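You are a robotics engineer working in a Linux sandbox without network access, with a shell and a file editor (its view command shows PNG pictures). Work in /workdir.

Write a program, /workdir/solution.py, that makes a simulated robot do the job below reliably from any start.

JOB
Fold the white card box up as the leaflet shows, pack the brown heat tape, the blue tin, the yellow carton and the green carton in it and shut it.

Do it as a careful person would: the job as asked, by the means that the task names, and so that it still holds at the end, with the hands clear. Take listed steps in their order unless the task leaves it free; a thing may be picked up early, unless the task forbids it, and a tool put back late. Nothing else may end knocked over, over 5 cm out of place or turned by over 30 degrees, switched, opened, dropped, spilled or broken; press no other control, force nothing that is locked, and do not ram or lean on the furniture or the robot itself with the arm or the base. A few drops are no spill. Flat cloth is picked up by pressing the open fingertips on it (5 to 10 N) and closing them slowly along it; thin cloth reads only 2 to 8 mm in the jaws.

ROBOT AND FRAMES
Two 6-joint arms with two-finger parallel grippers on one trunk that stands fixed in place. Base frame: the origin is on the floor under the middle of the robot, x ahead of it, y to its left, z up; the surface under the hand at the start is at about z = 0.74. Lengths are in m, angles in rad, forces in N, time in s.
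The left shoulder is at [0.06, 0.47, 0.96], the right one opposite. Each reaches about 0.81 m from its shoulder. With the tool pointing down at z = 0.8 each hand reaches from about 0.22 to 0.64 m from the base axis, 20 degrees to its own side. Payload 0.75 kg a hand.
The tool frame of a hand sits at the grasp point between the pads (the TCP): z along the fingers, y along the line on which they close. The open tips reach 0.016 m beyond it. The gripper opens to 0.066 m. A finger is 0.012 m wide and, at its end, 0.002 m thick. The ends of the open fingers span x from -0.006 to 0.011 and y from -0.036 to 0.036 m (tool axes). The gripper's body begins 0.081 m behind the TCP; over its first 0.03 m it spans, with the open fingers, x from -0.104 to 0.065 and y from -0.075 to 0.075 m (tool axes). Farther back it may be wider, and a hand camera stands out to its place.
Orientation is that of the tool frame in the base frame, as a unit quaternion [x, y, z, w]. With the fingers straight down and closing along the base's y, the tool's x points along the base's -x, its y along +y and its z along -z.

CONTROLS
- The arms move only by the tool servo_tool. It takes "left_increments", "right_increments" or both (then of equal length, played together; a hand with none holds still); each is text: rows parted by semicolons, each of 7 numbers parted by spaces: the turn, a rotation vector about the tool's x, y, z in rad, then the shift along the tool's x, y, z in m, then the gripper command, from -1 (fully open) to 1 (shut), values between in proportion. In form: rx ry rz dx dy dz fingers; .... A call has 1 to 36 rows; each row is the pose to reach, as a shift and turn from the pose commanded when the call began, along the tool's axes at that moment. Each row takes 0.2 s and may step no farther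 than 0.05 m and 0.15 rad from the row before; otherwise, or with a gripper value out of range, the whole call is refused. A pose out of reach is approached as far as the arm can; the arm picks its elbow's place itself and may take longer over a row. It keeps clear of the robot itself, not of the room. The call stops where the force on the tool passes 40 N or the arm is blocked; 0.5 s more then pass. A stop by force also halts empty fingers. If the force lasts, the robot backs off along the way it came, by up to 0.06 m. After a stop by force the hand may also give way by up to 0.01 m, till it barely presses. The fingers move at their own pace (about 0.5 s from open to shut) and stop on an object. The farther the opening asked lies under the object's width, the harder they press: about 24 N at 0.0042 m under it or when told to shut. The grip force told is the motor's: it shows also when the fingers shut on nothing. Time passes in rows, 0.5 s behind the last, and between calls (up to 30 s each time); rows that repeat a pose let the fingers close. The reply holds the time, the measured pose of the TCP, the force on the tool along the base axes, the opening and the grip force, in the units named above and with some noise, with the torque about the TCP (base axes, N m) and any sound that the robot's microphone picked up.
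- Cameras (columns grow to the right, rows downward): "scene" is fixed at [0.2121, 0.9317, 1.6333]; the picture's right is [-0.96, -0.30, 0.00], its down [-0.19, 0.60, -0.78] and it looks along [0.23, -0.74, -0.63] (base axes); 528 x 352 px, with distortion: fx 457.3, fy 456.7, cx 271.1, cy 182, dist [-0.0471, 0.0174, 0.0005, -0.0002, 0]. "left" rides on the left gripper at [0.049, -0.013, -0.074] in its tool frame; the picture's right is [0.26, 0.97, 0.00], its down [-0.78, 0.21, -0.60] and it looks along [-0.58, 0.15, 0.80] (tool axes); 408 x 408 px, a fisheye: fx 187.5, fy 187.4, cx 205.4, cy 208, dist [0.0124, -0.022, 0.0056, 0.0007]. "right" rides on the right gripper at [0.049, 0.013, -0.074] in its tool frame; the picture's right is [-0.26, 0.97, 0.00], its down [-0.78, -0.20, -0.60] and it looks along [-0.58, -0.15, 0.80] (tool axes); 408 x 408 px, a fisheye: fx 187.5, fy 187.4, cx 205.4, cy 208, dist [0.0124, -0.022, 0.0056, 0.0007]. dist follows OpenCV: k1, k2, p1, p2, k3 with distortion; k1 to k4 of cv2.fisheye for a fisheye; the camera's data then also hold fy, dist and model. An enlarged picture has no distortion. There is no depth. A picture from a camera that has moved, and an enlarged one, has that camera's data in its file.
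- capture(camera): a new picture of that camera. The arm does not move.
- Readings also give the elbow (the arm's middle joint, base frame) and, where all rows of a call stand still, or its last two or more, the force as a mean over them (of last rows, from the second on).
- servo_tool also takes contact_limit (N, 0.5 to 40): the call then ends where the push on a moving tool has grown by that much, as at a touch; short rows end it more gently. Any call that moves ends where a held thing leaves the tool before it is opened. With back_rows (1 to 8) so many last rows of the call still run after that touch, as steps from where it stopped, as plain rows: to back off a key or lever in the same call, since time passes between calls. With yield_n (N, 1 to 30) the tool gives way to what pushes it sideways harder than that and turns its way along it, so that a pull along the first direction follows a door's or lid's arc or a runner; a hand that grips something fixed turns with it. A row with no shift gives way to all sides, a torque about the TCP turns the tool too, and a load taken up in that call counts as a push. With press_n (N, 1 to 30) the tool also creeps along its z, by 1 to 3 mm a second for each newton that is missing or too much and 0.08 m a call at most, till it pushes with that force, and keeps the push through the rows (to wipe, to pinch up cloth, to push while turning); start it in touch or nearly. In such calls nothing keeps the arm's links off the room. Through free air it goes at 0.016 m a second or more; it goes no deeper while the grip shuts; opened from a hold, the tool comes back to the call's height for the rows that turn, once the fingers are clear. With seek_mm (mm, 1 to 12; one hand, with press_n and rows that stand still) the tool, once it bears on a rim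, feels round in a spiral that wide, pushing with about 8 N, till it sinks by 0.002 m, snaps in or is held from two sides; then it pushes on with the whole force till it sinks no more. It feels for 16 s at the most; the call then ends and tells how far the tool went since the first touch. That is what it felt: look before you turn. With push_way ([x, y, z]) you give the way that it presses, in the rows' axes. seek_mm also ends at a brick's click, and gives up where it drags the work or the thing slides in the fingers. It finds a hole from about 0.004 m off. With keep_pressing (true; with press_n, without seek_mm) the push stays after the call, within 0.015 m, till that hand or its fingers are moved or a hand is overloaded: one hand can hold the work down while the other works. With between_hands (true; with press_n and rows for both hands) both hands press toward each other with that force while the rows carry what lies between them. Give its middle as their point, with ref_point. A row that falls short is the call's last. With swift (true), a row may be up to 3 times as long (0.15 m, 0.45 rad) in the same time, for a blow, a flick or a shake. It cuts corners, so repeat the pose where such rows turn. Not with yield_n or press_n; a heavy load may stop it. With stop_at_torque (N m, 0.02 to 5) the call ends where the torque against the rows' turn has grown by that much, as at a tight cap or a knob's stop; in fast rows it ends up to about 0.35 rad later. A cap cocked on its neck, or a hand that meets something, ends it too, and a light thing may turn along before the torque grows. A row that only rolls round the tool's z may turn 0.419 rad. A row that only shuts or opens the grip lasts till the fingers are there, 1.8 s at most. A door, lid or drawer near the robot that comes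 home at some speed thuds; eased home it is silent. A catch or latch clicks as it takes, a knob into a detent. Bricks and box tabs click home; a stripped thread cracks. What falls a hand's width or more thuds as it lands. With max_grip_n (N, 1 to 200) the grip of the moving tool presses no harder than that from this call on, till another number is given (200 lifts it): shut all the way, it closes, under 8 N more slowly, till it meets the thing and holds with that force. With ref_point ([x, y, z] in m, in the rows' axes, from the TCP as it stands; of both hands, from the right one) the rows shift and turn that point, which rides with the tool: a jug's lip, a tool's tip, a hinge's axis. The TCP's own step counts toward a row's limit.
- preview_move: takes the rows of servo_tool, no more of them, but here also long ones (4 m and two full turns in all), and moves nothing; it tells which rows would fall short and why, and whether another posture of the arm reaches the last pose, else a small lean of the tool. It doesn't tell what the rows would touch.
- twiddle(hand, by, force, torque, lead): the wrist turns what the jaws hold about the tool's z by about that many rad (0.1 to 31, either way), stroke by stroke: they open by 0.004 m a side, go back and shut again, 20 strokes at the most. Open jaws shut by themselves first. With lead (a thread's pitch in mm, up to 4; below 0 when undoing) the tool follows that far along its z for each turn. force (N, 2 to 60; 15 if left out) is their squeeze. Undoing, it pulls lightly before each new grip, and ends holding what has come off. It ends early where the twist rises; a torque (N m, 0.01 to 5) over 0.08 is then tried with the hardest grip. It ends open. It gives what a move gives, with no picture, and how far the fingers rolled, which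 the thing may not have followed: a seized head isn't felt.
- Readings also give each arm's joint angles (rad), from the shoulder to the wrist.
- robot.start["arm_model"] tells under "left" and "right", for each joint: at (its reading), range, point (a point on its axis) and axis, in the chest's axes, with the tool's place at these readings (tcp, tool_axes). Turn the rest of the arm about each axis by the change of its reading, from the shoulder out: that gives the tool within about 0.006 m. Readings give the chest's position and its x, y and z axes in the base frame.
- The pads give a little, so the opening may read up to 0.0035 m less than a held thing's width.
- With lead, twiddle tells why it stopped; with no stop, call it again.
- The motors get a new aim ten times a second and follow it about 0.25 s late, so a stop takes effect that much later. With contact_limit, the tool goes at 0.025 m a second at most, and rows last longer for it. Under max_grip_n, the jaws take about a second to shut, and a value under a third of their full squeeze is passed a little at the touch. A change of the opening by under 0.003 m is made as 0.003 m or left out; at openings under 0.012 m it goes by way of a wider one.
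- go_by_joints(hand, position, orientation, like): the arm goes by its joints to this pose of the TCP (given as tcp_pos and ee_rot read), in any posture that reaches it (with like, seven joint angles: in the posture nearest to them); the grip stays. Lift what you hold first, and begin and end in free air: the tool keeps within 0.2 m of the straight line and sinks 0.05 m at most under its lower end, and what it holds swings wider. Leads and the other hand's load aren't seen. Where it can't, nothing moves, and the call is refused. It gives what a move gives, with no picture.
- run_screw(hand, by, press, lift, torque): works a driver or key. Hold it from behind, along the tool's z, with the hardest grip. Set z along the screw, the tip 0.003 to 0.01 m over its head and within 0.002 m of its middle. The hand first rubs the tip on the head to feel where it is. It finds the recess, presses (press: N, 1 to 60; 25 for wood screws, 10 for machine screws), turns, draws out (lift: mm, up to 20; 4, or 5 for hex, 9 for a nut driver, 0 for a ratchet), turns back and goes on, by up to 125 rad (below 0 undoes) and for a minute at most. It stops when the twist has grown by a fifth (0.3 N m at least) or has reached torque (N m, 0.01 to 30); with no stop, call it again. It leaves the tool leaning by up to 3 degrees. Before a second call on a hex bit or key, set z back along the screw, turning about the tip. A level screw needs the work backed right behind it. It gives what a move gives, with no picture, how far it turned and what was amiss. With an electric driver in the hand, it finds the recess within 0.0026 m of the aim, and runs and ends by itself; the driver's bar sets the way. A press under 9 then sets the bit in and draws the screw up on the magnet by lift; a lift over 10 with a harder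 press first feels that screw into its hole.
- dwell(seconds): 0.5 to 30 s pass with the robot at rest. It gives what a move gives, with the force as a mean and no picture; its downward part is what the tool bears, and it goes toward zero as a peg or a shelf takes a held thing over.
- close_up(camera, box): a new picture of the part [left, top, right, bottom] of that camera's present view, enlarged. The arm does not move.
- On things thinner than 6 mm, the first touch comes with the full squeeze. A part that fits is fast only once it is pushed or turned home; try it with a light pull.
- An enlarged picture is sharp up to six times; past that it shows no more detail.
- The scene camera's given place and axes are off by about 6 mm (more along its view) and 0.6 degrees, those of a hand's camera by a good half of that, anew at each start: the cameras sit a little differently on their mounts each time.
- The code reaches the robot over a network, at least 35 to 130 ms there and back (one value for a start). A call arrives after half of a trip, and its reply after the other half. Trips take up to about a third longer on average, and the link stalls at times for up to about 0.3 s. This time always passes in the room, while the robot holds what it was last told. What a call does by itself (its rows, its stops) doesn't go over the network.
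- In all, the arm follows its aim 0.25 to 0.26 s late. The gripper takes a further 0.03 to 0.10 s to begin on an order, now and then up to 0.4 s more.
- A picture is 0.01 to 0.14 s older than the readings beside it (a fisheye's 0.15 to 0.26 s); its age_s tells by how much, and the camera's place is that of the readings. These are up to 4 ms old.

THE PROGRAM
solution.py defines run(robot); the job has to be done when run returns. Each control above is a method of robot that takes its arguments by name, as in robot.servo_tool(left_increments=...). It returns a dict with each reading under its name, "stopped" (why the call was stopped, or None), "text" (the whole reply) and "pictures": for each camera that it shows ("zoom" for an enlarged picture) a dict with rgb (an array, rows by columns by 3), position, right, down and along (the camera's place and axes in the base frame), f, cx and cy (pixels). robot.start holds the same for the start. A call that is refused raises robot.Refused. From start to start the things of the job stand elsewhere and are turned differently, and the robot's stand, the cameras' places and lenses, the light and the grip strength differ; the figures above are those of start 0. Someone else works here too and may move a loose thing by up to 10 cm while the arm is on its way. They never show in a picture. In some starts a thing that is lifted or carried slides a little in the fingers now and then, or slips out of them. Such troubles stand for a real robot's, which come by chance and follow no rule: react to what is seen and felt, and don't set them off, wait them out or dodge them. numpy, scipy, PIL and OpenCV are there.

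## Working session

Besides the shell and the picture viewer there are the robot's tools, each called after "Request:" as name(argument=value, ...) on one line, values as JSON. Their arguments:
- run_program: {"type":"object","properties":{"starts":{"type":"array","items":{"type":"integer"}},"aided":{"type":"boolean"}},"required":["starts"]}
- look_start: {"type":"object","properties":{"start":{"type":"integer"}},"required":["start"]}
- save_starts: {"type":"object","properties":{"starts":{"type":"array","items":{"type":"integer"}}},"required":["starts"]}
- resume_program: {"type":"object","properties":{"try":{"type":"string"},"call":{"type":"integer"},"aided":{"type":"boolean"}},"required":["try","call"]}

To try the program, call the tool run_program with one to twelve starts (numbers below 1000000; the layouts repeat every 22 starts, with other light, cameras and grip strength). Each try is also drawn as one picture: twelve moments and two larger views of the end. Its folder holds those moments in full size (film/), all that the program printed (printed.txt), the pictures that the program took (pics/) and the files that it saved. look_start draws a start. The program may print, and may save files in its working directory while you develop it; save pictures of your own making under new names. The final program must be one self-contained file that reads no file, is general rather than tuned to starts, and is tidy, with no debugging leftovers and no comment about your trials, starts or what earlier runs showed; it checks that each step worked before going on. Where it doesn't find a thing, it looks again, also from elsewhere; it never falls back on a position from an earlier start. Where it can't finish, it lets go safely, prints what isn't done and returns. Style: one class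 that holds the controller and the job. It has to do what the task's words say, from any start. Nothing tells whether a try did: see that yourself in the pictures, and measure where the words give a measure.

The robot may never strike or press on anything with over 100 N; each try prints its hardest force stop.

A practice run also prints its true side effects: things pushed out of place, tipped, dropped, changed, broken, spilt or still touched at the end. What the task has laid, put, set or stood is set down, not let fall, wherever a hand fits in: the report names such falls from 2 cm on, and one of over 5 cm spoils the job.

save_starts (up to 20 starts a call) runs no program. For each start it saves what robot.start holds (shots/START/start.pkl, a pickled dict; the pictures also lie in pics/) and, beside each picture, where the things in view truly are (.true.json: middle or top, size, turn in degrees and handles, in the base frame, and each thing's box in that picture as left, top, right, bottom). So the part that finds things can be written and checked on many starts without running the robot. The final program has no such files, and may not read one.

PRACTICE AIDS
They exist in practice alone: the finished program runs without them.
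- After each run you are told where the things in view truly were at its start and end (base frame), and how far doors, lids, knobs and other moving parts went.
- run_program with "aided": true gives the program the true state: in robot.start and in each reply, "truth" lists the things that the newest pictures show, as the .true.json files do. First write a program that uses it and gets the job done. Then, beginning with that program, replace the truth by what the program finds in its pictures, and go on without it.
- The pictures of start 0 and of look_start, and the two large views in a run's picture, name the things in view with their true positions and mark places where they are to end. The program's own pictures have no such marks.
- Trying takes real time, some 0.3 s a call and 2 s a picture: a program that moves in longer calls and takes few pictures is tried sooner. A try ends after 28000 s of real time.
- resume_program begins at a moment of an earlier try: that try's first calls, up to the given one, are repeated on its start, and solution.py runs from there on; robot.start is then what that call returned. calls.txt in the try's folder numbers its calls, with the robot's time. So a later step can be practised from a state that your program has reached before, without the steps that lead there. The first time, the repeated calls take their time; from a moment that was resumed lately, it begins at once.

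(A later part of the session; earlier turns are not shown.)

```bash
cd /workdir && cat src/c_job.py src/dev.py
```

```text
    # ------------------------------------------------------------ holding the box down

    def at(self, tip, R):
        """Tool pose with the middle of the fingertips at a point; both given in the box's frame."""
        return self.box() @ pose(R, np.asarray(tip, float) - R @ TIP)

    def leaning(self, hand, lean):
        """Tool axes in the box's frame for a hand that leans towards its own shoulder, its jaws across the box."""
        side = 1 if hand == 'left' else -1
        return axes((0, -side * np.sin(lean * DEG), -np.cos(lean * DEG)), side * Y)

    def hold_down(self, hand, u, v, lean=35, opening=40 * MM, force=15):
        R = self.leaning(hand, lean)
        low = (finger_corners(1, opening)[:4] - TIP) @ R[2]
        above, near, on = (self.at((u, v, CARD / 2 - low.min() + h), R) for h in (60 * MM, 5 * MM, 0))
        self.reach(hand, above, opening)
        self.move(speed=0.08, **{hand: near})
        self.move(speed=0.02, hold=1, **{hand: [on, (on, opening, -force * Z)]})

    def let_go(self, hand, rise=60 * MM):
        self.play({hand: [(self.plan[hand], self.asked[hand], self.push[hand] * t) for t in (0.6, 0.3, 0)]})
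        self.move(speed=0.1, **{hand: shift(rise * Z) @ self.planned(hand)})

    def planned(self, hand):
        return self.true_tool(hand, self.plan[hand])[0]

    def reach(self, hand, target, opening, clear=TABLE_Z + 0.07, hold=0):
        """Go through free air to a pose, by way of a height that clears the box."""
        stops = [shift(max(clear - apply(T, TIP)[2], 0) * Z) @ T for T in (self.planned(hand), target)]
        self.travel(hold=hold, **{hand: [stops[0], (stops[1], opening), (target, opening)]})

    # ------------------------------------------------------------ working at a crease

    def crease(self, name, along=0.0, towards=Y, lean=0.0):
        """A frame on a panel's crease: x leads out over the flat panel, z is the inner side of the panel it hangs on.

        The hand's camera is to be on the side of the box's direction `towards`, and the hand leans that way."""
        i = PANELS.index[name]
        way = PANELS.way[i]
        frame = self.frames()[PANELS.parent[i]] @ pose(np.c_[way, np.cross(Z, way), Z], PANELS.pivot[i])
        facing = np.sign(frame[:3, 1] @ self.box()[:3, :3] @ towards)
        return SimpleNamespace(frame=frame @ shift(facing * along * Y), outer=facing, inner=-facing,
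                               upright=axes((0, -facing * np.sin(lean * DEG), -np.cos(lean * DEG)), facing * Y))

    def footed(self, crease, roll, opening, finger, out, height):
        """Tool pose rolled over the crease, with one fingertip this far out from it and this high."""
        R = turn(-Y * roll * DEG) @ crease.upright
        place = out * X - R @ (TIP + finger * opening / 2 * Y)
        place[2] = height - (finger_corners(finger, opening)[:4] @ R[2]).min()
        return crease.frame @ pose(R, place)

    def ease(self, hand):
        """Take the push and the squeeze off a hand where it stands."""
        opening = self.opening[hand] + 2 * MM
        self.play({hand: [(self.plan[hand], opening, self.push[hand] * t) for t in (1, 0.6, 0.3, 0)]})

    def lever_up(self, hand, crease, width, start, high=33):
        """One stroke: a finger pins the card inside the crease, the other grips the panel's rim and rolls it up."""
        inset, low = 9 * MM, -3.3
        squeeze, press = 16, -16 * Z

        def rim(roll, angle):
            corner = turn(-Y * angle * DEG) @ (width, 0, -CARD / 2) - (-inset, 0, CARD / 2)
            across, _, up = turn(Y * roll * DEG) @ corner
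            return across - 0.095 * max(up, 0), up

        def stroke(roll):
            angles = np.arange(roll, roll + 90)
            opening = rim(roll, angles[np.argmin([abs(rim(roll, a)[1] - rim(low, start)[1]) for a in angles])])[0]
            return self.footed(crease, roll, opening - MM, crease.inner, -inset, CARD / 2), opening - 8 * MM, press

        opening = rim(low, start)[0]
        outside = opening - inset
        self.reach(hand, self.footed(crease, -7, opening, crease.outer, outside + 4 * MM, 15 * MM), opening)
        self.move(speed=0.02, hold=1, **{hand: [
            self.footed(crease, -7, opening, crease.outer, outside + 4 * MM, -CARD / 2),
            self.footed(crease, -6, opening, crease.outer, outside - MM, -CARD / 2),
            (self.footed(crease, low, opening, crease.inner, -inset - MM, CARD / 2), opening, press)]})
        self.play({hand: [(self.plan[hand], opening - 8 * MM, press)]}, hold=3, max_grip_n=squeeze)
        self.note('squeezed', hand, opening)
        try:
            self.move(speed=0.07, grip=squeeze, **{hand: [stroke(roll) for roll in np.linspace(0, high, 8)]})
            self.note('top', hand, stroke(high)[1] + 8 * MM)
        except Stopped as e:
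            print('   stopped', e)
        wide = width + inset + 8 * MM
        self.ease(hand)
        self.move(speed=0.1, hold=2, **{hand: [
            (self.footed(crease, high - 5, wide, crease.inner, -inset - 2 * MM, 4 * MM), wide),
            self.footed(crease, 0, wide, crease.inner, -inset - 2 * MM, 25 * MM)]})

    def swing(self, hand, crease, links, shapes, torque, opening=50 * MM):
        """Carry a raised panel's rim round with the pad of the outer finger, through these angles of its creases."""
        roll, depth = -10, 8 * MM

        def stop(angles, back=0.0, effort=1.0):
            headings = np.cumsum(angles) * DEG
            ways = np.c_[np.cos(headings), 0 * headings, np.sin(headings)]
            normal = np.cross(ways[-1], Y)
            rim = links @ ways - normal * CARD / 2
            slant = max(headings[-1], (84.4 + roll) * DEG)
            dip = min(depth, (rim[2] + CARD / 2 - 0.5 * MM) / np.sin(slant))
            out, _, height = rim - dip * np.array([np.cos(slant), 0, np.sin(slant)])
            bent = np.clip((angles[0] - shapes[0][0]) / 100, 0, 1)
            force = normal * torque * np.sqrt(bent) / (np.sum(links) - depth) - ways[-1] * np.interp(headings[-1] / DEG, (35, 70), (3, 0))
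            return self.footed(crease, roll, opening, crease.outer, out + back, height), opening, effort * crease.frame[:3, :3] @ force

        first = stop(shapes[0], 6 * MM, 0)
        self.move(speed=0.08, **{hand: [(shift(20 * MM * Z) @ first[0], opening), first]})
        self.move(speed=0.04, hold=2, braced=True, **{hand: [stop(shapes[0], 0, 0)] + [stop(angles) for angles in shapes]})
        return stop

    def stand_by(self, hand):
        side = 1 if hand == 'left' else -1
        self.reach(hand, pose(axes(-Z, side * Y), (0.38, 0.04 + side * 0.37, TABLE_Z + 0.15)), self.asked[hand])

    def fold_over(self, hand, name, width, angle, torque, hold, lever, **how):
        """Fold a panel that lies on the table, so far past upright that it springs back to about upright."""
        other = HANDS[hand == 'left']
        for _ in range(5):
            if self.fold(name) > 8 * DEG:
                break
            self.lever_up(hand, self.crease(name, **lever), width, max(self.fold(name) / DEG, 0))
            self.expect(name, 12, 8)
            self.check(hand, 'levered')
        crease = self.crease(name, **how)
        self.move(speed=0.1, **{hand: self.footed(crease, -10, 50 * MM, crease.outer, width + 6 * MM, 30 * MM)})
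        self.hold_down(other, **hold)
        stop = self.swing(hand, crease, np.array([width]), np.linspace(self.fold(name) / DEG, angle, 13)[:, None], torque)
        self.note('swung', hand)
        self.settle(hand, within=1.5 * MM)
        self.take(self.robot.dwell(seconds=8))
        self.note('settled', hand)
        self.check(hand, 'over', fit=False)
        self.trim[hand] *= 0
        rest = 0.58 * angle
        clear = stop([rest], 8 * MM, 0)[0]
        self.move(speed=0.06, hold=2, braced=True, **{hand: [stop([a], 0, 0.3) for a in np.linspace(angle, rest, 5)] + [clear, shift(30 * MM * Z) @ clear]})
        self.expect(name, rest, 8)
        self.check(hand, 'rest')
        self.let_go(other)
        self.stand_by(other)

    # ------------------------------------------------------------ pushing at a panel that stands free

    def frames_with(self, **angles):
        folds = self.x[SLOT['folds']].copy()
        for name, angle in angles.items():
            folds[PANELS.index[name]] = angle * DEG
        return panel_frames(self.box(), folds)

    def against(self, frame, name, point, R, opening=0.0, finger=0):
        """Tool pose with a fingertip (0: both) at a point of a panel, backed off till it just touches the outer face."""
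        tool = pose(R, apply(frame, (*point, 0)) - R @ (TIP + finger * opening / 2 * Y))
        rings = np.array([finger_corners(side, opening).reshape(4, 4, 3) for side in ((finger,) if finger else (1, -1))])
        t = np.linspace(0, 1, 27)[:, None, None, None]
        points = apply(inv(frame) @ tool, (rings[:, 0] + t * (rings[:, 1] - rings[:, 0])).reshape(-1, 3))
        depth = points[covers(PANELS.index[name], points, MM), 2].max() + CARD / 2
        return shift(-depth * frame[:3, 2]) @ tool

    def fold_ear(self, hand, name, angle=160, lean=18):
        i, axes_ = PANELS.index[name], self.box()[:3, :3]
        side, opening = np.sign(PANELS.pivot[i, 0]), 28 * MM
        finger = side * np.sign(self.leaning(hand, lean)[0, 1])

        def stop(a, back=0.0, force=0.0, up=0.0):
            frame = self.frames_with(**{name: a})[i]
            point = (side * (SIDE_U + np.interp(a, (0, 90), (8, 15)) * MM), PANELS.way[i, 1] * (EAR_V + 34 * MM))
            R = axes_ @ turn(Y * side * np.interp(a, (0, 120), (5, 0)) * DEG) @ self.leaning(hand, lean)
            place = self.against(frame, name, point, R, opening, finger)
            return shift(frame[:3, :3] @ (side * up, 0, -back)) @ place, opening, force * frame[:3, 2]

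        start, rest = self.fold(name) / DEG, 0.65 * (angle - 16)
        self.reach(hand, stop(start, 11 * MM, up=40 * MM)[0], opening)
        self.move(speed=0.06, hold=2, **{hand: [stop(start, 10 * MM)] + [stop(a, 0, 1.2) for a in np.linspace(start, angle, 14)]})
        self.note('ear', hand)
        self.check(hand, 'over', fit=False)
        self.move(speed=0.07, hold=2, **{hand: [stop(a) for a in np.linspace(angle, rest, 5)] + [stop(rest, 12 * MM), stop(rest, 12 * MM, up=40 * MM)]})
        self.expect(name, rest, 8)
        self.check(hand, 'rest')

    def square_side(self, hand, name, lean):
        i, R = PANELS.index[name], self.box()[:3, :3] @ self.leaning(hand, lean)
        point = (np.sign(PANELS.pivot[i, 0]) * (SIDE_U + 26 * MM), 0.04)

        def stop(a, back=0.0, force=0.0):
            frame = self.frames_with(**{name: a})[i]
            return shift(-back * frame[:3, 2]) @ self.against(frame, name, point, R), 0, force * frame[:3, 2]

        start = self.fold(name) / DEG
        first = stop(start, 10 * MM)[0]
        self.reach(hand, shift(25 * MM * Z) @ first, 0)
        self.move(speed=0.04, hold=8, **{hand: [first] + [stop(a, 0, 2) for a in np.linspace(start, 95, 4)]})
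        self.check(hand, 'pushed', fit=False)
        self.move(speed=0.05, hold=2, **{hand: [first, shift(30 * MM * Z) @ first]})
        self.check(hand, 'squared')

    # ------------------------------------------------------------ the front wall

    def raise_front(self):
        hand, how = 'left', dict(towards=-X)
        for _ in range(5):
            if self.fold('top') + self.fold('inner') > 8 * DEG:
                break
            self.lever_up(hand, self.crease('top', **how), 41.8 * MM, max((self.fold('top') + self.fold('inner')) / DEG, 0), high=36)
            self.expect('top', 2, 2)
            self.expect('inner', 18, 8)
            self.check(hand, 'levered')
        crease = self.crease('front', **how)
        self.move(speed=0.1, left=self.footed(crease, -10, 50 * MM, crease.outer, 86 * MM, 30 * MM))
        self.hold_down('right', 0, -0.05, lean=40, opening=25 * MM)
        start = np.array([self.fold(name) / DEG for name in ('front', 'top', 'inner')])
        shapes = np.linspace(start, (89, 11, 38), 14)
        stop = self.swing(hand, crease, np.array([38.1, 6.7, 35.1]) * MM, shapes, 0.16, opening=40 * MM)
        self.note('swung', hand)
        self.check(hand, 'over', fit=False)
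        clear = stop((45, 3, 23), 10 * MM, 0)[0]
        self.move(speed=0.08, hold=2, braced=True, left=[stop(a, 0, 0.3) for a in np.linspace(shapes[-1], (45, 3, 23), 5)] + [clear, shift(25 * MM * Z) @ clear])
        for name, angle in (('front', 45), ('top', 3), ('inner', 23)):
            self.expect(name, angle, 6)
        self.check(hand, 'rest')

    def astride(self, shape, lean, opening=None, back=0.0, force=0.0, reach=27 * MM):
        """The left hand over the front wall: one fingertip on the inner wall, the other this far off the outer one."""
        crease = self.crease('front', towards=-X)
        frames = self.frames_with(front=shape[0], top=shape[1], inner=shape[2])
        R = crease.frame[:3, :3] @ turn(Y * lean * DEG) @ crease.upright
        inner, front = frames[PANELS.index['inner']], frames[PANELS.index['front']]
        place = shift(-back * inner[:3, 2]) @ self.against(inner, 'inner', (0, 0.1164 + reach), R, 0, crease.inner)
        across = crease.outer * R[:, 1]
        if opening is None:
            opening = (apply(inv(front) @ place, TIP)[2] + CARD / 2) / -(across @ front[:3, 2])
        return shift(across * opening / 2) @ place, opening, force * inner[:3, 2]


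# ================================================================ development only
import pickle, os
np.set_printoptions(precision=1, suppress=True, linewidth=200, floatmode='fixed')
TRUE_NAMES = {'front wall': 'front', 'wall top': 'top', 'inner wall': 'inner', 'back wall': 'back', 'lid': 'lid', 'lid flap': 'flap',
              'left side': 'side+', 'right side': 'side-', 'left front ear': 'front ear+', 'right front ear': 'front ear-',
              'left back ear': 'back ear+', 'right back ear': 'back ear-', 'left lid wing': 'wing+', 'right lid wing': 'wing-'}


SNAPS = {}


class Counter:
    def __init__(self, robot, n=0):
        self._r, self.n = robot, n
        self.start, self.Refused = robot.start, robot.Refused

    def __getattr__(self, k):
        def f(**kw):
            self.n += 1
            return getattr(self._r, k)(**kw)
        return f


class Dev(BoxPacker):
    verbose = False

    def truth(self, reply=None):
        out = {}
        for t in (reply or self.seen).get('truth') or []:
            n = t['name'].replace('white card box ', '')
            if n in TRUE_NAMES: out[TRUE_NAMES[n]] = t['now']
            if t['name'] == 'white card box': out['box'] = t
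        return out

    def use_truth(self, reply=None, spread=2):
        t = self.truth(reply)
        for n, a in t.items():
            if n != 'box': self.expect(n, a, spread if abs(a) > .5 else 0.3)
        return t

    def overlay(self, view, tag):
        k = 2 if view.fisheye else 1
        im = cv2.resize(view.rgb[:, :, ::-1], None, fx=k, fy=k, interpolation=cv2.INTER_CUBIC)
        if hasattr(view, 'hit'):
            for p, hit, free in zip(view.pixels, view.hit, view.free):
                if free: cv2.circle(im, tuple(int(round((c + .5) * k - .5)) for c in p), 1, (0, 200, 0) if hit else (0, 0, 255), -1)
        cv2.imwrite('o%03d_%s.jpg' % (self.robot.n, tag), im)

    def report(self, tag, share=None):
        t = self.truth(); b = self.x[SLOT['box']]
        s = '#%d %s %.0f %.0f %.0f' % (self.robot.n, tag, b[0] * 1000, b[1] * 1000, b[5] / DEG)
        if 'box' in t:
            c = t['box']['centre']; yaw = wrap((t['box']['yaw'] - 180) * DEG)
            if np.linalg.norm(b[:2] - c[:2]) > .0028 or abs(yaw - b[5]) > 1.5 * DEG or t['box']['tilt']: s += ' (T %.0f %.0f %.0f tilt %s)' % (c[0] * 1000, c[1] * 1000, yaw / DEG, t['box']['tilt'])
        if share is not None: s += ' fit %.2f' % share
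        for n in PANELS.names[1:]:
            a = t.get(n, self.fold(n) / DEG); said = self.__dict__.setdefault('said', {})
            off = n in t and abs(self.fold(n) / DEG - a) > 3
            if abs(a - said.get(n, 0)) > 1.4 or off:
                s += ' | %s %s%.0f' % (n, '%.0f/T' % (self.fold(n) / DEG) if off else '' if n in t else '~', a); said[n] = a
        print(s)

    def zoom(self, point=(0, 0, 0.01), half=0.09):
        view = self.scene_view
        p = apply(self.box(), point); c = self.camera(view)
        u, v = project(view, c, p); k = view.f[0] * half / np.linalg.norm(p - c[:3, 3])
        return self.picture('scene', [max(0, u - 1.5 * k), max(0, v - k), min(527, u + 1.5 * k), min(351, v + k)])

    def peek(self, name, tag, fit=True, **kw):
        view = self.zoom(**kw) if name == 'scene' else self.picture(name)
        t = self.use_truth()
        share = None
        if fit:
            if 'box' in t and np.linalg.norm(self.x[:2] - t['box']['centre'][:2]) > 0.003:
                self.forget(SLOT['box'][[0, 1, 5]], [*t['box']['centre'][:2], wrap((t['box']['yaw'] - 180) * DEG)], [.002, .002, .02])
            share = self.fit_box(view)
        self.overlay(view, tag); self.report(tag, share); self.snap()
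        return view

    def after_call(self, aims):
        if hasattr(self, 'scene_view'): self.snap()
        if self.verbose:
            B = self.box()
            print('  #%d' % self.robot.n, *['%s tip %s miss %s w %.1f/%.0fN F %s' % (h[0], apply(inv(B) @ self.tool(h), TIP) * 1000, B[:3, :3].T @ self.miss(h) * 1000, self.opening[h] * 1000, self.reply[h + '_grip_force'], B[:3, :3].T @ self.reply[h + '_force']) for h in aims])
        for line in self.reply['text'].split('\n'):
            if any(w in line for w in ('sound', 'click', 'thud', 'heard', 'short')): print('  #%d' % self.robot.n, line[:200])

    def snap(self):
        d = {k: v for k, v in self.__dict__.items() if k not in ('robot', 'seen', 'notes', 'reply', 'scene_view')}
        d['reply'] = {k: v for k, v in self.reply.items() if k != 'pictures'}
        d['scene_view'] = SimpleNamespace(**{k: v for k, v in vars(self.scene_view).items() if k not in ('rgb', 'card')})
        SNAPS[self.robot.n] = pickle.dumps((self.robot.n, d))

    def save(self, tag):
        self.snap(); print('CHECKPOINT', tag, 'call', self.robot.n)
        pickle.dump(SNAPS, open('snaps.pkl', 'wb'))

    @classmethod
    def load(cls, robot, path):
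        n, d = pickle.loads(path) if isinstance(path, bytes) else pickle.load(open(path, 'rb'))
        self = cls.__new__(cls); self.__dict__.update(d); self.robot = Counter(robot, n); self.seen = {}
        return self

    notes = True

    def note(self, tag, hand, expect=None):
        if not self.notes: return
        B = self.box()[:3, :3].T
        print('   #%d %s %s w %.1f%s/%.0fN miss %s F %s' % (self.robot.n, tag, hand[0], self.opening[hand] * 1000, '' if expect is None else '(%.1f)' % (expect * 1000), self.reply[hand + '_grip_force'], B @ self.miss(hand) * 1000, B @ self.reply[hand + '_force']))

    def check(self, cam, tag, fit=True):
        if fit: self.box_may_have_slid()
        return self.peek(cam, tag, fit=fit)

    def calibrate_with_truth(self):
        self.seen = self.robot.start
        t = self.truth()['box']
        self.forget(SLOT['box'][[0, 1, 5]], [*t['centre'][:2], wrap((t['yaw'] - 180) * DEG)], [.01, .01, .03])
        self.scene_view = self.prepare('scene', self.robot.start['pictures']['scene'])
        down = axes(-Z, -X)
        for h, s in (('left', 1), ('right', -1)):
            o = HANDS[h == 'left']
            c = self.box()[:3, 3]
            base = np.array([c[0] - 0.03, c[1] if s > 0 else min(c[1] - 0.1, 0), 0.83])
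            self.move(speed=0.2, hold=2, **{o: pose(down, (0.3, -s * 0.3, 0.98)), h: pose(down, base)})
            print('fingers', h, self.fit_fingers(h, self.picture(h, [110, 110, 310, 310])), self.x[SLOT[h + ' mount']][:3] * 1000)
            for k, (yaw, tilt, d) in enumerate(((0, (0, 0), (0, 0, 0)), (-1.4 * s, (-.5 * s, -.5), (.06, 0, -.02)), (0.6 * s, (-.5 * s, .4), (-.05, 0, -.02)))):
                if k: self.move(speed=0.2, hold=2, **{h: pose(turn((*tilt, 0)) @ turn(Z * yaw) @ down, base + d)})
                self.peek(h, 'cal')


def run(robot):
    import traceback
    j = Dev.load(robot, CK) if 'CK' in globals() else Dev(Counter(robot)); j.verbose = False; j.notes = True
    try:
        job(j)
    except Trouble:
        print(traceback.format_exc()[-400:])
    j.save('end')
```

```bash
cd /workdir && cat exp/e26.py; echo ------; cat exp/e23.py; echo -----; cat exp/e24.py; echo ----; cat exp/e25.py; echo ----; cat dev/off.py; echo -----; cat tmp/t.py
```

```text
def over(self, hand, name, width, angle, torque, hold, lever, **how):
    other = OTHER[hand]; self.working = [name]
    for _ in range(5):
        if self.fold(name) > 8 * DEG: break
        self.lever_up(hand, self.crease(name, **lever), width, max(self.fold(name) / DEG, 0), high=36)
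        self.expect(name, 12, 8)
        self.check(hand, 'levered')
    crease = self.crease(name, **how)
    self.move(speed=0.1, **{hand: self.footed(crease, -10, 50 * MM, crease.outer, width + 6 * MM, 30 * MM)})
    self.hold_down(other, **hold)
    stop = self.swing(hand, crease, np.array([width]), np.linspace(self.fold(name) / DEG, angle, 13)[:, None], torque)
    self.note('swung', hand)
    self.check(hand, 'over', fit=False)
    rest = 0.66 * (angle - 14)
    clear = stop([rest], 8 * MM, 0)[0]
    self.move(speed=0.06, hold=2, braced=True, **{hand: [stop([a], 0, 0.3) for a in np.linspace(angle, rest, 5)] + [clear, shift(30 * MM * Z) @ clear]})
    self.expect(name, rest, 8)
    self.check(hand, 'rest')
    self.let_go(other)
    self.stand_by(other)
def wing(j, s, angle=115):
    over(j, 'right', 'wing' + s, 29.3 * MM, angle, .12, hold=dict(u=.04 if s == '-' else -.04, v=-.15, lean=25, force=17, opening=.04), lever=dict(towards=-Y, along=.025, lean=8), towards=-Y, along=.03, lean=10)
def flap(j, angle=115):
    over(j, 'right', 'flap', 29.3 * MM, angle, .13, hold=dict(u=-.0, v=-.145, lean=32, force=20, opening=.025), lever=dict(towards=-X), towards=-X)
def seat(j):
    j.jaws(left=.022)
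    j.move(speed=0.06, hold=2, left=shift(45 * MM * Z) @ j.planned('left')); j.check('left', 'free')
    R = j.crease('front', towards=-X); R = j.box()[:3,:3].T @ R.frame[:3,:3] @ R.upright
    j.move(speed=.05, left=[(j.at((0, .067, .05), R), 0)])
    j.move(speed=.02, hold=3, left=[j.at((0, .067, .041), R), (j.at((0, .067, .040), R), 0, -22 * Z)]); j.note('seat', 'left'); j.check('left', 'seat', fit=False)
    j.let_go('left'); j.check('left', 'seated'); j.let_go('right')
def job(j):
    seat(j); j.stand_by('left'); j.save('tray'); j.notes=False
    flap(j); wing(j, '-'); wing(j, '+')
------
def further(self, name, u, lean, angle=149, torque=.17):
    hand='left'; width=37*MM
    crease = self.crease(name, along=.045, lean=lean)
    self.reach(hand, self.footed(crease, -10, 50 * MM, crease.outer, 25 * MM, 60 * MM), .05)
    self.hold_down('right', u=u, v=-.045, lean=36, force=17, opening=.05)
    for k in range(3):
        a0 = self.fold(name) / DEG
        stop = self.swing(hand, crease, np.array([width]), np.linspace(a0, angle, 8)[:, None], torque * (100/(angle-a0))**.5)
        self.settle(hand, within=1.5 * MM)
        self.take(self.robot.dwell(seconds=3))
        self.note('settled', hand); self.check(hand, 'over', fit=False)
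        self.trim[hand] *= 0
        clear = stop([86], 8 * MM, 0)[0]
        self.move(speed=0.06, hold=2, braced=True, **{hand: [stop([a], 0, 0.3) for a in np.linspace(angle, 86, 5)] + [clear, shift(20 * MM * Z) @ clear]})
        self.check(hand, 'rest')
        if self.fold(name) > 87.5 * DEG: break
        angle += 4
    self.let_go('right'); self.stand_by('right')
def ears(j):
    j.notes = False
    for hand, end, v in (('right', 'back', .092), ('left', 'front', -.092)):
        j.stand_by(hand)
        j.hold_down(OTHER[hand], 0, v, lean=26, force=14, opening=.06)
        for s in '+-':
            j.fold_ear(hand, end + ' ear' + s)
        if hand == 'left':
            for s in '-+': j.square_side(hand, 'side' + s, lean=18 if s == '+' else 10)
        j.let_go(OTHER[hand])
    j.save('ears')
def roll(j):
    start = [j.fold(n) / DEG for n in ('front', 'top', 'inner')]
    first = j.astride(start, 28, .048, 10 * MM)
    j.move(speed=0.08, left=[(shift(20 * MM * Z) @ first[0], first[1]), first])
    path = [j.astride(a, 28, .048, 0, 2) for a in np.linspace(start, (87, 14, 30), 6)]
    path += [j.astride(a, 28, .048, 0, 5) for a in np.linspace((87, 14, 30), (88, 62, 52), 6)[1:]]
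    j.move(speed=0.05, hold=1, braced=True, left=path)
    j.note('down', 'left'); j.check('left', 'down', fit=False)
    for a, lean in (((89, 65, 55), 28), ((90, 75, 62), 20), ((90, 82, 70), 12), ((90, 87, 81), 5), ((90, 90, 90), 0)):
        T, w, f = j.astride(a, lean)
        j.move(speed=0.03, hold=2, left=[(T, w - 3 * MM, -4 * Z)])
        j.note(a, 'left', w); j.check('left', 'pinch', fit=False)
def job(j):
    j.stand_by('right')
    further(j, 'side-', .015, 14); further(j, 'side+', -.015, 22)
    ears(j)
    j.stand_by('right')
    j.raise_front(); j.save('raised'); j.notes = True
    roll(j)
-----
def job(j):
    for a, lean in (((90, 90, 50), 8), ((90, 90, 60), -2), ((90, 80, 80), 2), ((90, 74, 96), 6), ((90, 72, 108), 8)):
        T, w, f = j.astride(a, lean, reach=29*MM)
        j.move(speed=0.03, hold=2, left=[(T, w - 4 * MM, -1 * Z)])
        j.note(a, 'left', w); j.check('left', 'pinch', fit=False)
    for a, lean in (((90, 90, 90), -3),):
        T, w, f = j.astride(a, lean, reach=29*MM)
        j.move(speed=0.03, hold=2, left=[(T, w - 4 * MM, -5 * Z)])
        j.note(a, 'left', w); j.check('left', 'pinch', fit=False)
    j.note('holder', 'right')
----
def job(j):
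    T = j.planned('left'); c = apply(T, TIP); ax = j.box()[:3, 0]
    for grip, lean, f in ((12, 0, 6), (6, 0, 8), (6, -4, 12), (4, 0, 12), (4, -4, 16)):
        j.move(speed=0.03, hold=6, grip=grip, left=[(about(c, ax, -lean * DEG) @ T, 0, -f * Z)])
        j.note((grip, lean, f), 'left'); j.check('left', 'pinch', fit=False)
    j.move(speed=0.03, hold=3, left=[(T, 13*MM, 0 * Z)])
    j.note('open', 'left'); j.check('left', 'open', fit=False)
----
"""offline(start, box) -> a Dev whose moves are only checked for reach and clearance. usage: exec(open('dev/off.py').read())"""
import glob, pickle
exec(''.join(open(f).read() for f in sorted(glob.glob('/workdir/src/[a-c]_*.py'))) + open('/workdir/src/dev.py').read())
from scipy.spatial import ConvexHull, cKDTree
def _box(x, y, z, step=5):
    g = np.array(np.meshgrid(*[np.linspace(a, b, int((b - a) / step) + 2) for a, b in (x, y, z)])).reshape(3, -1).T
    lo, hi = g.min(0), g.max(0)
    return g[((g == lo) | (g == hi)).any(1)] * MM
BODY = {'rail': _box((-22, 22), (-75, 75), (-110, -81)), 'dummy': _box((-106, -55), (-22, 22), (-135, -84)), 'cam': _box((30, 65), (-25, 25), (-100, -66)), 'palm': _box((-40, 40), (-40, 40), (-230, -110))}
def hand_points(opening):
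    out = dict(BODY)
    for s in (1, -1):
        r = finger_corners(s, opening).reshape(4, 4, 3); pts = []
        for a, b in zip(r, r[1:]):
            for t in np.linspace(0, 1, 14):
                c = a + t * (b - a)
                for i, k in ((0, 1), (1, 3), (3, 2), (2, 0)): pts += [c[i] + w * (c[k] - c[i]) for w in (0, .25, .5, .75)]
        out['f%+d' % s] = np.array(pts)
    return out
class Off(Dev):
    quiet = False; talk = True; working = ()
    def play(self, routes, hold=0, **options):
        import inspect
        worst = {}
        def see(k, d, what):
            if k not in worst or d < worst[k][0]: worst[k] = (d, what)
        n = max(len(r) for r in routes.values()); self.rows += n + hold; self.robot.n += 1
        for k in range(n):
            was = {h: apply(self.tool(h), TIP) for h in routes}
            for h, rows in routes.items():
                self.plan[h], self.asked[h], self.push[h] = rows[min(k, len(rows) - 1)]
                self.q[h], self.opening[h] = self.plan[h], max(self.asked[h], 0)
                T, _, pts = forward(self.arm[h], self.q[h])
                self.elbow = min(self.elbow, self.q[h][2]); see('wristbend', abs(self.q[h][4]) / DEG * MM, h[0]); see('elbow', self.q[h][2] / DEG * MM, h[0])
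            if self.quiet: continue
            P = {h: {n_: apply(self.tool(h), p) for n_, p in hand_points(self.opening[h]).items()} for h in HANDS}
            names = {h: np.concatenate([[n_] * len(p) for n_, p in P[h].items()]) for h in HANDS}
            A = {h: np.concatenate(list(P[h].values())) for h in HANDS}
            for h in HANDS:
                p = apply(inv(self.tool(h)), A[OTHER[h]])
                for n_, b in BODY.items():
                    e = np.maximum(b.min(0) - p, p - b.max(0)); d = np.where(e.max(1) < 0, e.max(1), np.linalg.norm(np.maximum(e, 0), axis=1))
                    see('hands', d.min(), h[0] + n_ + '/' + names[OTHER[h]][d.argmin()])
            d, i = cKDTree(np.r_[P['left']['f+1'], P['left']['f-1']]).query(np.r_[P['right']['f+1'], P['right']['f-1']], distance_upper_bound=.04)
            if d.min() < 1: see('hands', d.min(), 'fingers')
            for h in routes:
                for n_ in BODY:
                    see('table', P[h][n_][:, 2].min() - TABLE_Z, h[0] + n_)
                    low = P[h][n_][P[h][n_][:, 2] < .842]
                    if len(low): see('stand', low[:, 0].min() - .172, h[0] + n_)
                    for i_, F in enumerate(self.frames()):
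                        p = apply(inv(F), P[h][n_]); o = PANELS.outward[i_]
                        e = np.maximum((p[:, :2] @ o.T - (PANELS.outline[i_] * o).sum(1)).max(1), 0)
                        see('box', np.hypot(e, p[:, 2]).min(), h[0] + n_ + '/' + PANELS.names[i_])
                d = apply(self.tool(h), TIP) - was[h]; down = d[2] < -.8 * np.linalg.norm(d) and not self.push[h].any()
                for i_, F in enumerate(self.frames()):
                    if abs(F[2, 2]) > .98 and F[2, 3] < TABLE_Z + .01 or (PANELS.names[i_] in self.working and not down): continue
                    p = apply(inv(F), np.r_[P[h]['f+1'], P[h]['f-1']]); o = PANELS.outward[i_]
                    e = np.maximum((p[:, :2] @ o.T - (PANELS.outline[i_] * o).sum(1)).max(1), 0)
                    see('F:' + PANELS.names[i_], np.hypot(e, p[:, 2]).min() - CARD / 2, h[0])
        lim = {'hands': 30, 'table': 30, 'stand': 20, 'box': 15, 'wristbend': 15, 'elbow': 35}
        bad = ['%s %.0f %s' % (k, d * 1000, w) for k, (d, w) in worst.items() if d * 1000 < lim.get(k, 6)]
        for k, (d, w) in worst.items():
            if k not in self.worst or d < self.worst[k][0]: self.worst[k] = (d, w, inspect.stack()[2].function)
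        if bad and self.talk: print('  ', [f.function for f in inspect.stack()[1:4]][::-1], inspect.stack()[2].lineno, '; '.join(bad))
    def take(self, r):
        if r is not None: Dev.take(self, r)
    def note(self, *a, **k): pass
    def settle(self, *a, **k): pass
    def check(self, cam, tag, fit=True): pass
    def peek(self, *a, **k): pass
    def save(self, tag):
        if self.talk: print('--', tag, 'calls', self.robot.n, 'rows', self.rows)
def offline(start=7, box=(.39, .06, -5)):
    j = Off(Counter(SimpleNamespace(start=pickle.load(open('/workdir/shots/%d/start.pkl' % start, 'rb')), Refused=Exception, dwell=lambda **k: None)))
    j.x[SLOT['box'][[0, 1, 5]]] = box[0], box[1], box[2] * DEG
    j.rows, j.elbow, j.worst = 0, 9, {}
    for h, s in (('left', 1), ('right', -1)):
        j.q[h] = j.joints_for(h, pose(axes(-Z, s * Y), (0.3, s * 0.4, 0.98))); j.start_from_rest(h)
    return j
def scan(fn, boxes, folds={}, quiet=False):
    for b in boxes:
        j = offline(7, b); j.talk = False; j.quiet = quiet
        for n, a in folds.items(): j.expect(n, a, 1)
        try: fn(j); end = 'ok'
        except Trouble as e:
            import traceback; end = 'FAIL ' + '>'.join(f.name for f in traceback.extract_tb(e.__traceback__)[1:])
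        lim = {'hands': 30, 'table': 30, 'stand': 20, 'box': 15, 'wristbend': 25, 'elbow': 45}
        print(b, end, '; '.join('%s %.0f %s@%s' % (k, d * 1000, w, f) for k, (d, w, f) in j.worst.items() if d * 1000 < lim.get(k, 6)))
-----
exec(open('dev/off.py').read()); exec(open('exp/e26.py').read())
F={'side+':90,'side-':90,'front':90,'top':90,'inner':90,'front ear+':90,'front ear-':90,'back ear+':86,'back ear-':86}
for f in (flap, lambda j: wing(j,'-',150), lambda j: wing(j,'+',150)):
    scan(f, [(.388,.045,-4),(.38,.10,-4)], F); F['flap']=70
```

View /workdir/start0/pics/000_scene.png

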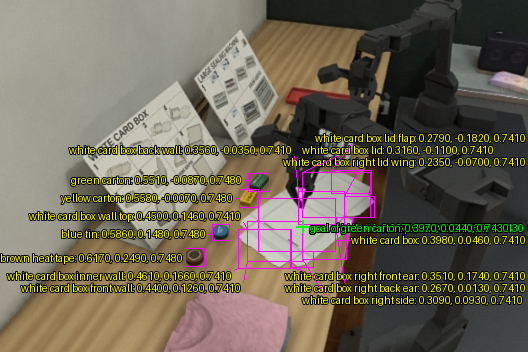

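```bash
cd /workdir && ls runs/048_start7 runs/048_start7/pics runs/048_start7/film; cat shots/7/pics/000_scene.true.json | head -c 6000
```

```text
runs/048_start7:
calls.txt
film
film.png
o180_pinch.jpg
o182_pinch.jpg
o184_pinch.jpg
o186_pinch.jpg
o188_pinch.jpg
o190_open.jpg
pics
printed.txt
snaps.pkl
solution.py

runs/048_start7/film:
00_324s.png
01_324s.png
02_324s.png
03_344s.png
04_344s.png
05_344s.png
06_344s.png
07_344s.png
08_344s.png
09_355s.png
10_355s.png
11_355s.png

runs/048_start7/pics:
217_left.json
217_left.png
220_left.json
220_left.png
222_left.json
222_left.png
224_left.json
224_left.png
226_left.json
226_left.png
228_left.json
228_left.png
230_left.json
230_left.png
{"time_s": 0.0, "things": [{"name": "white card box", "centre": [0.401, 0.051, 0.741], "size": [0.163, 0.143, 0.003], "yaw": 175.0, "tilt": 0, "foot_top_z": [0.74, 0.743], "box": [237, 204, 339, 282]}, {"name": "brown heat tape", "centre": [0.572, 0.182, 0.748], "size": [0.048, 0.046, 0.016], "yaw": -19.0, "tilt": 0, "foot_top_z": [0.74, 0.756], "box": [170, 262, 198, 289]}, {"name": "white card box inside", "top": [0.401, 0.05, 0.743], "size": [0.136, 0.106], "yaw": 175.0}, {"name": "blue tin", "centre": [0.584, 0.081, 0.748], "size": [0.045, 0.045, 0.016], "yaw": -91.0, "tilt": 0, "foot_top_z": [0.74, 0.756], "box": [184, 221, 208, 244]}, {"name": "yellow carton", "centre": [0.565, -0.011, 0.748], "size": [0.056, 0.034, 0.016], "yaw": -175.0, "tilt": 0, "foot_top_z": [0.74, 0.756], "box": [205, 190, 235, 210]}, {"name": "green carton", "centre": [0.591, -0.101, 0.748], "size": [0.062, 0.038, 0.016], "yaw": 74.0, "tilt": 0, "foot_top_z": [0.74, 0.756], "box": [207, 156, 236, 183]}, {"name": "white card box right lid wing", "centre": [0.295, -0.119, 0.741], "handles": [[0.286, -0.126, 0.741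]], "moves": "turns", "axis": [0.09, 1.0, 0.0], "pivot": [0.309, -0.118, 0.741], "now": 0.0, "shut_open": [90.0, 0.0], "box": [341, 178, 365, 209]}, {"name": "white card box lid", "centre": [0.386, -0.124, 0.741], "moves": "turns", "axis": [-1.0, 0.09, 0.0], "pivot": [0.391, -0.058, 0.741], "now": 0.0, "shut_open": [90.0, 0.0], "box": [271, 152, 351, 210]}, {"name": "white card box lid flap", "centre": [0.379, -0.205, 0.741], "handles": [[0.378, -0.212, 0.741]], "moves": "turns", "axis": [-1.0, 0.09, 0.0], "pivot": [0.38, -0.19, 0.741], "now": 0.0, "shut_open": [90.0, 0.0], "box": [291, 146, 325, 160]}, {"name": "white card box right back ear", "centre": [0.293, -0.03, 0.741], "handles": [[0.296, -0.046, 0.741]], "moves": "turns", "axis": [-1.0, 0.09, 0.0], "pivot": [0.294, -0.008, 0.741], "now": 0.0, "shut_open": [90.0, 0.0], "box": [340, 209, 358, 229]}, {"name": "white card box back wall", "centre": [0.393, -0.039, 0.741], "moves": "turns", "axis": [-1.0, 0.09, 0.0], "pivot": [0.395, -0.02, 0.741], "now": -0.0, "shut_open": [90.0, 0.0], "box": [263, 191, 343, 224]}, {"name": "brass thumb nut", "centre": [0.325, -0.313, 0.773], "size": [0.021, 0.021, 0.019], "yaw": -90.0, "tilt": 0, "foot_top_z": [0.764, 0.783]}, {"name": "white card box right front ear", "centre": [0.309, 0.151, 0.741], "handles": [[0.315, 0.168, 0.741]], "moves": "turns", "axis": [1.0, -0.09, 0.0], "pivot": [0.306, 0.128, 0.741], "now": 0.0, "shut_open": [90.0, 0.0], "box": [316, 281, 340, 308]}, {"name": "white card box left lid wing", "centre": [0.476, -0.135, 0.741], "handles": [[0.483, -0.144, 0.741]], "moves": "turns", "axis": [-0.09, -1.0, 0.0], "pivot": [0.462, -0.131, 0.741], "now": 0.0, "shut_open": [90.0, 0.0], "box": [263, 154, 288, 190]}, {"name": "white card box wall top", "centre": [0.411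, 0.164, 0.741], "moves": "turns", "axis": [1.0, -0.09, 0.0], "pivot": [0.41, 0.16, 0.741], "now": 0.0, "shut_open": [90.0, 0.0], "box": [230, 274, 313, 303]}, {"name": "white card box front wall", "centre": [0.409, 0.142, 0.741], "moves": "turns", "axis": [1.0, -0.09, 0.0], "pivot": [0.407, 0.123, 0.741], "now": -0.0, "shut_open": [90.0, 0.0], "box": [229, 257, 321, 301]}]}
```

View /workdir/runs/048_start7/film.png

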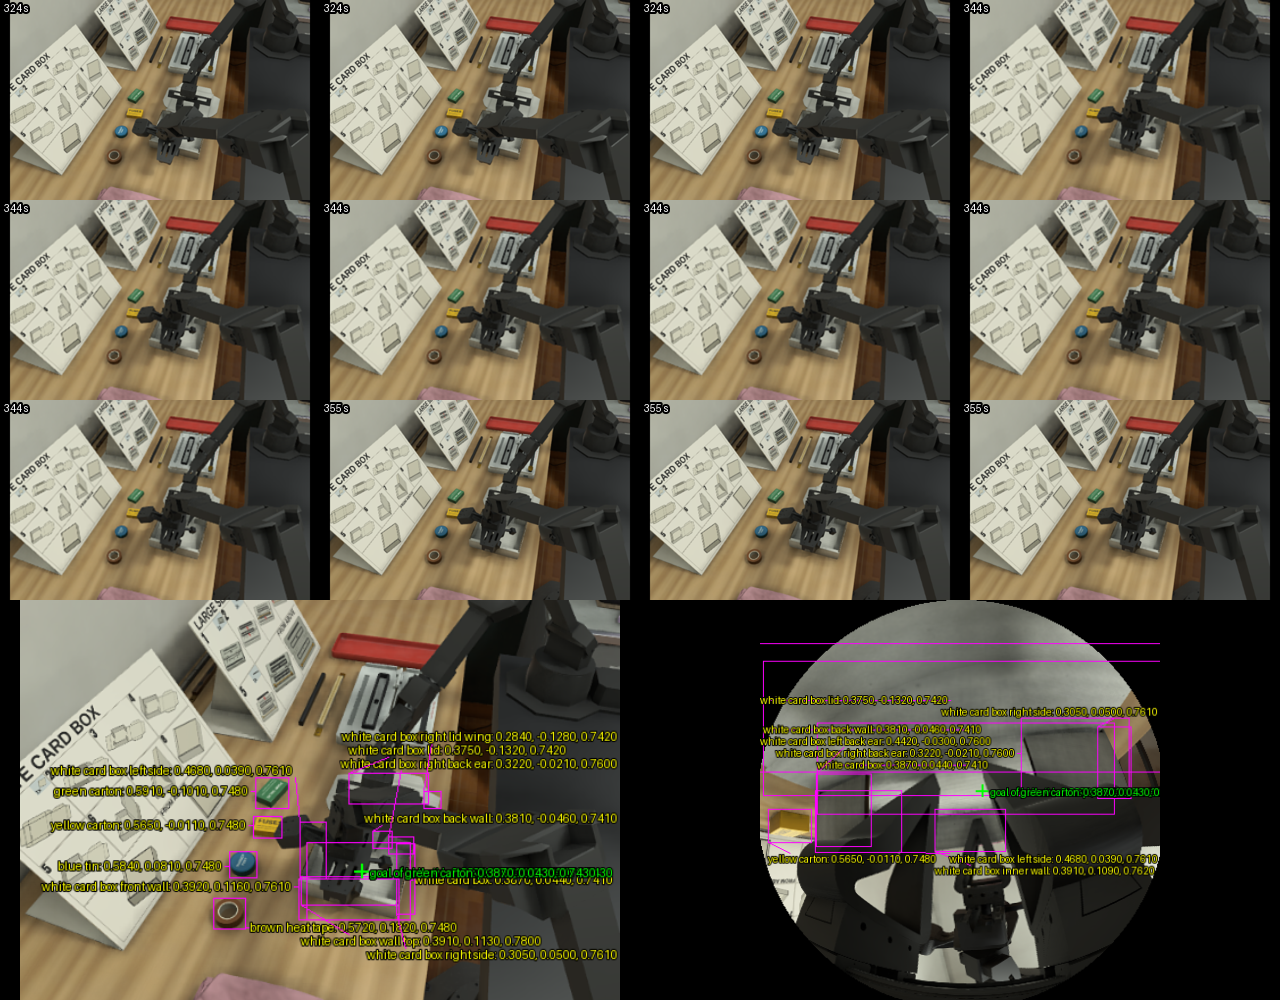

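```bash
cd /workdir && ls dev tmp pics | head -100; ls runs | wc -l; grep -l -i leaflet -r dev tmp 2>/dev/null | head
```

```text
dev:
cam.py
fitfinger.py
kin.py
layouts.py
lib0.py
model.py
mont.py
off.py
t1.py
t2.py
t3.py
t4.py

pics:

tmp:
leaf.png
m.png
rect.png
res.pkl
s.py
scenes0.png
scenes1.png
t.py
48
```

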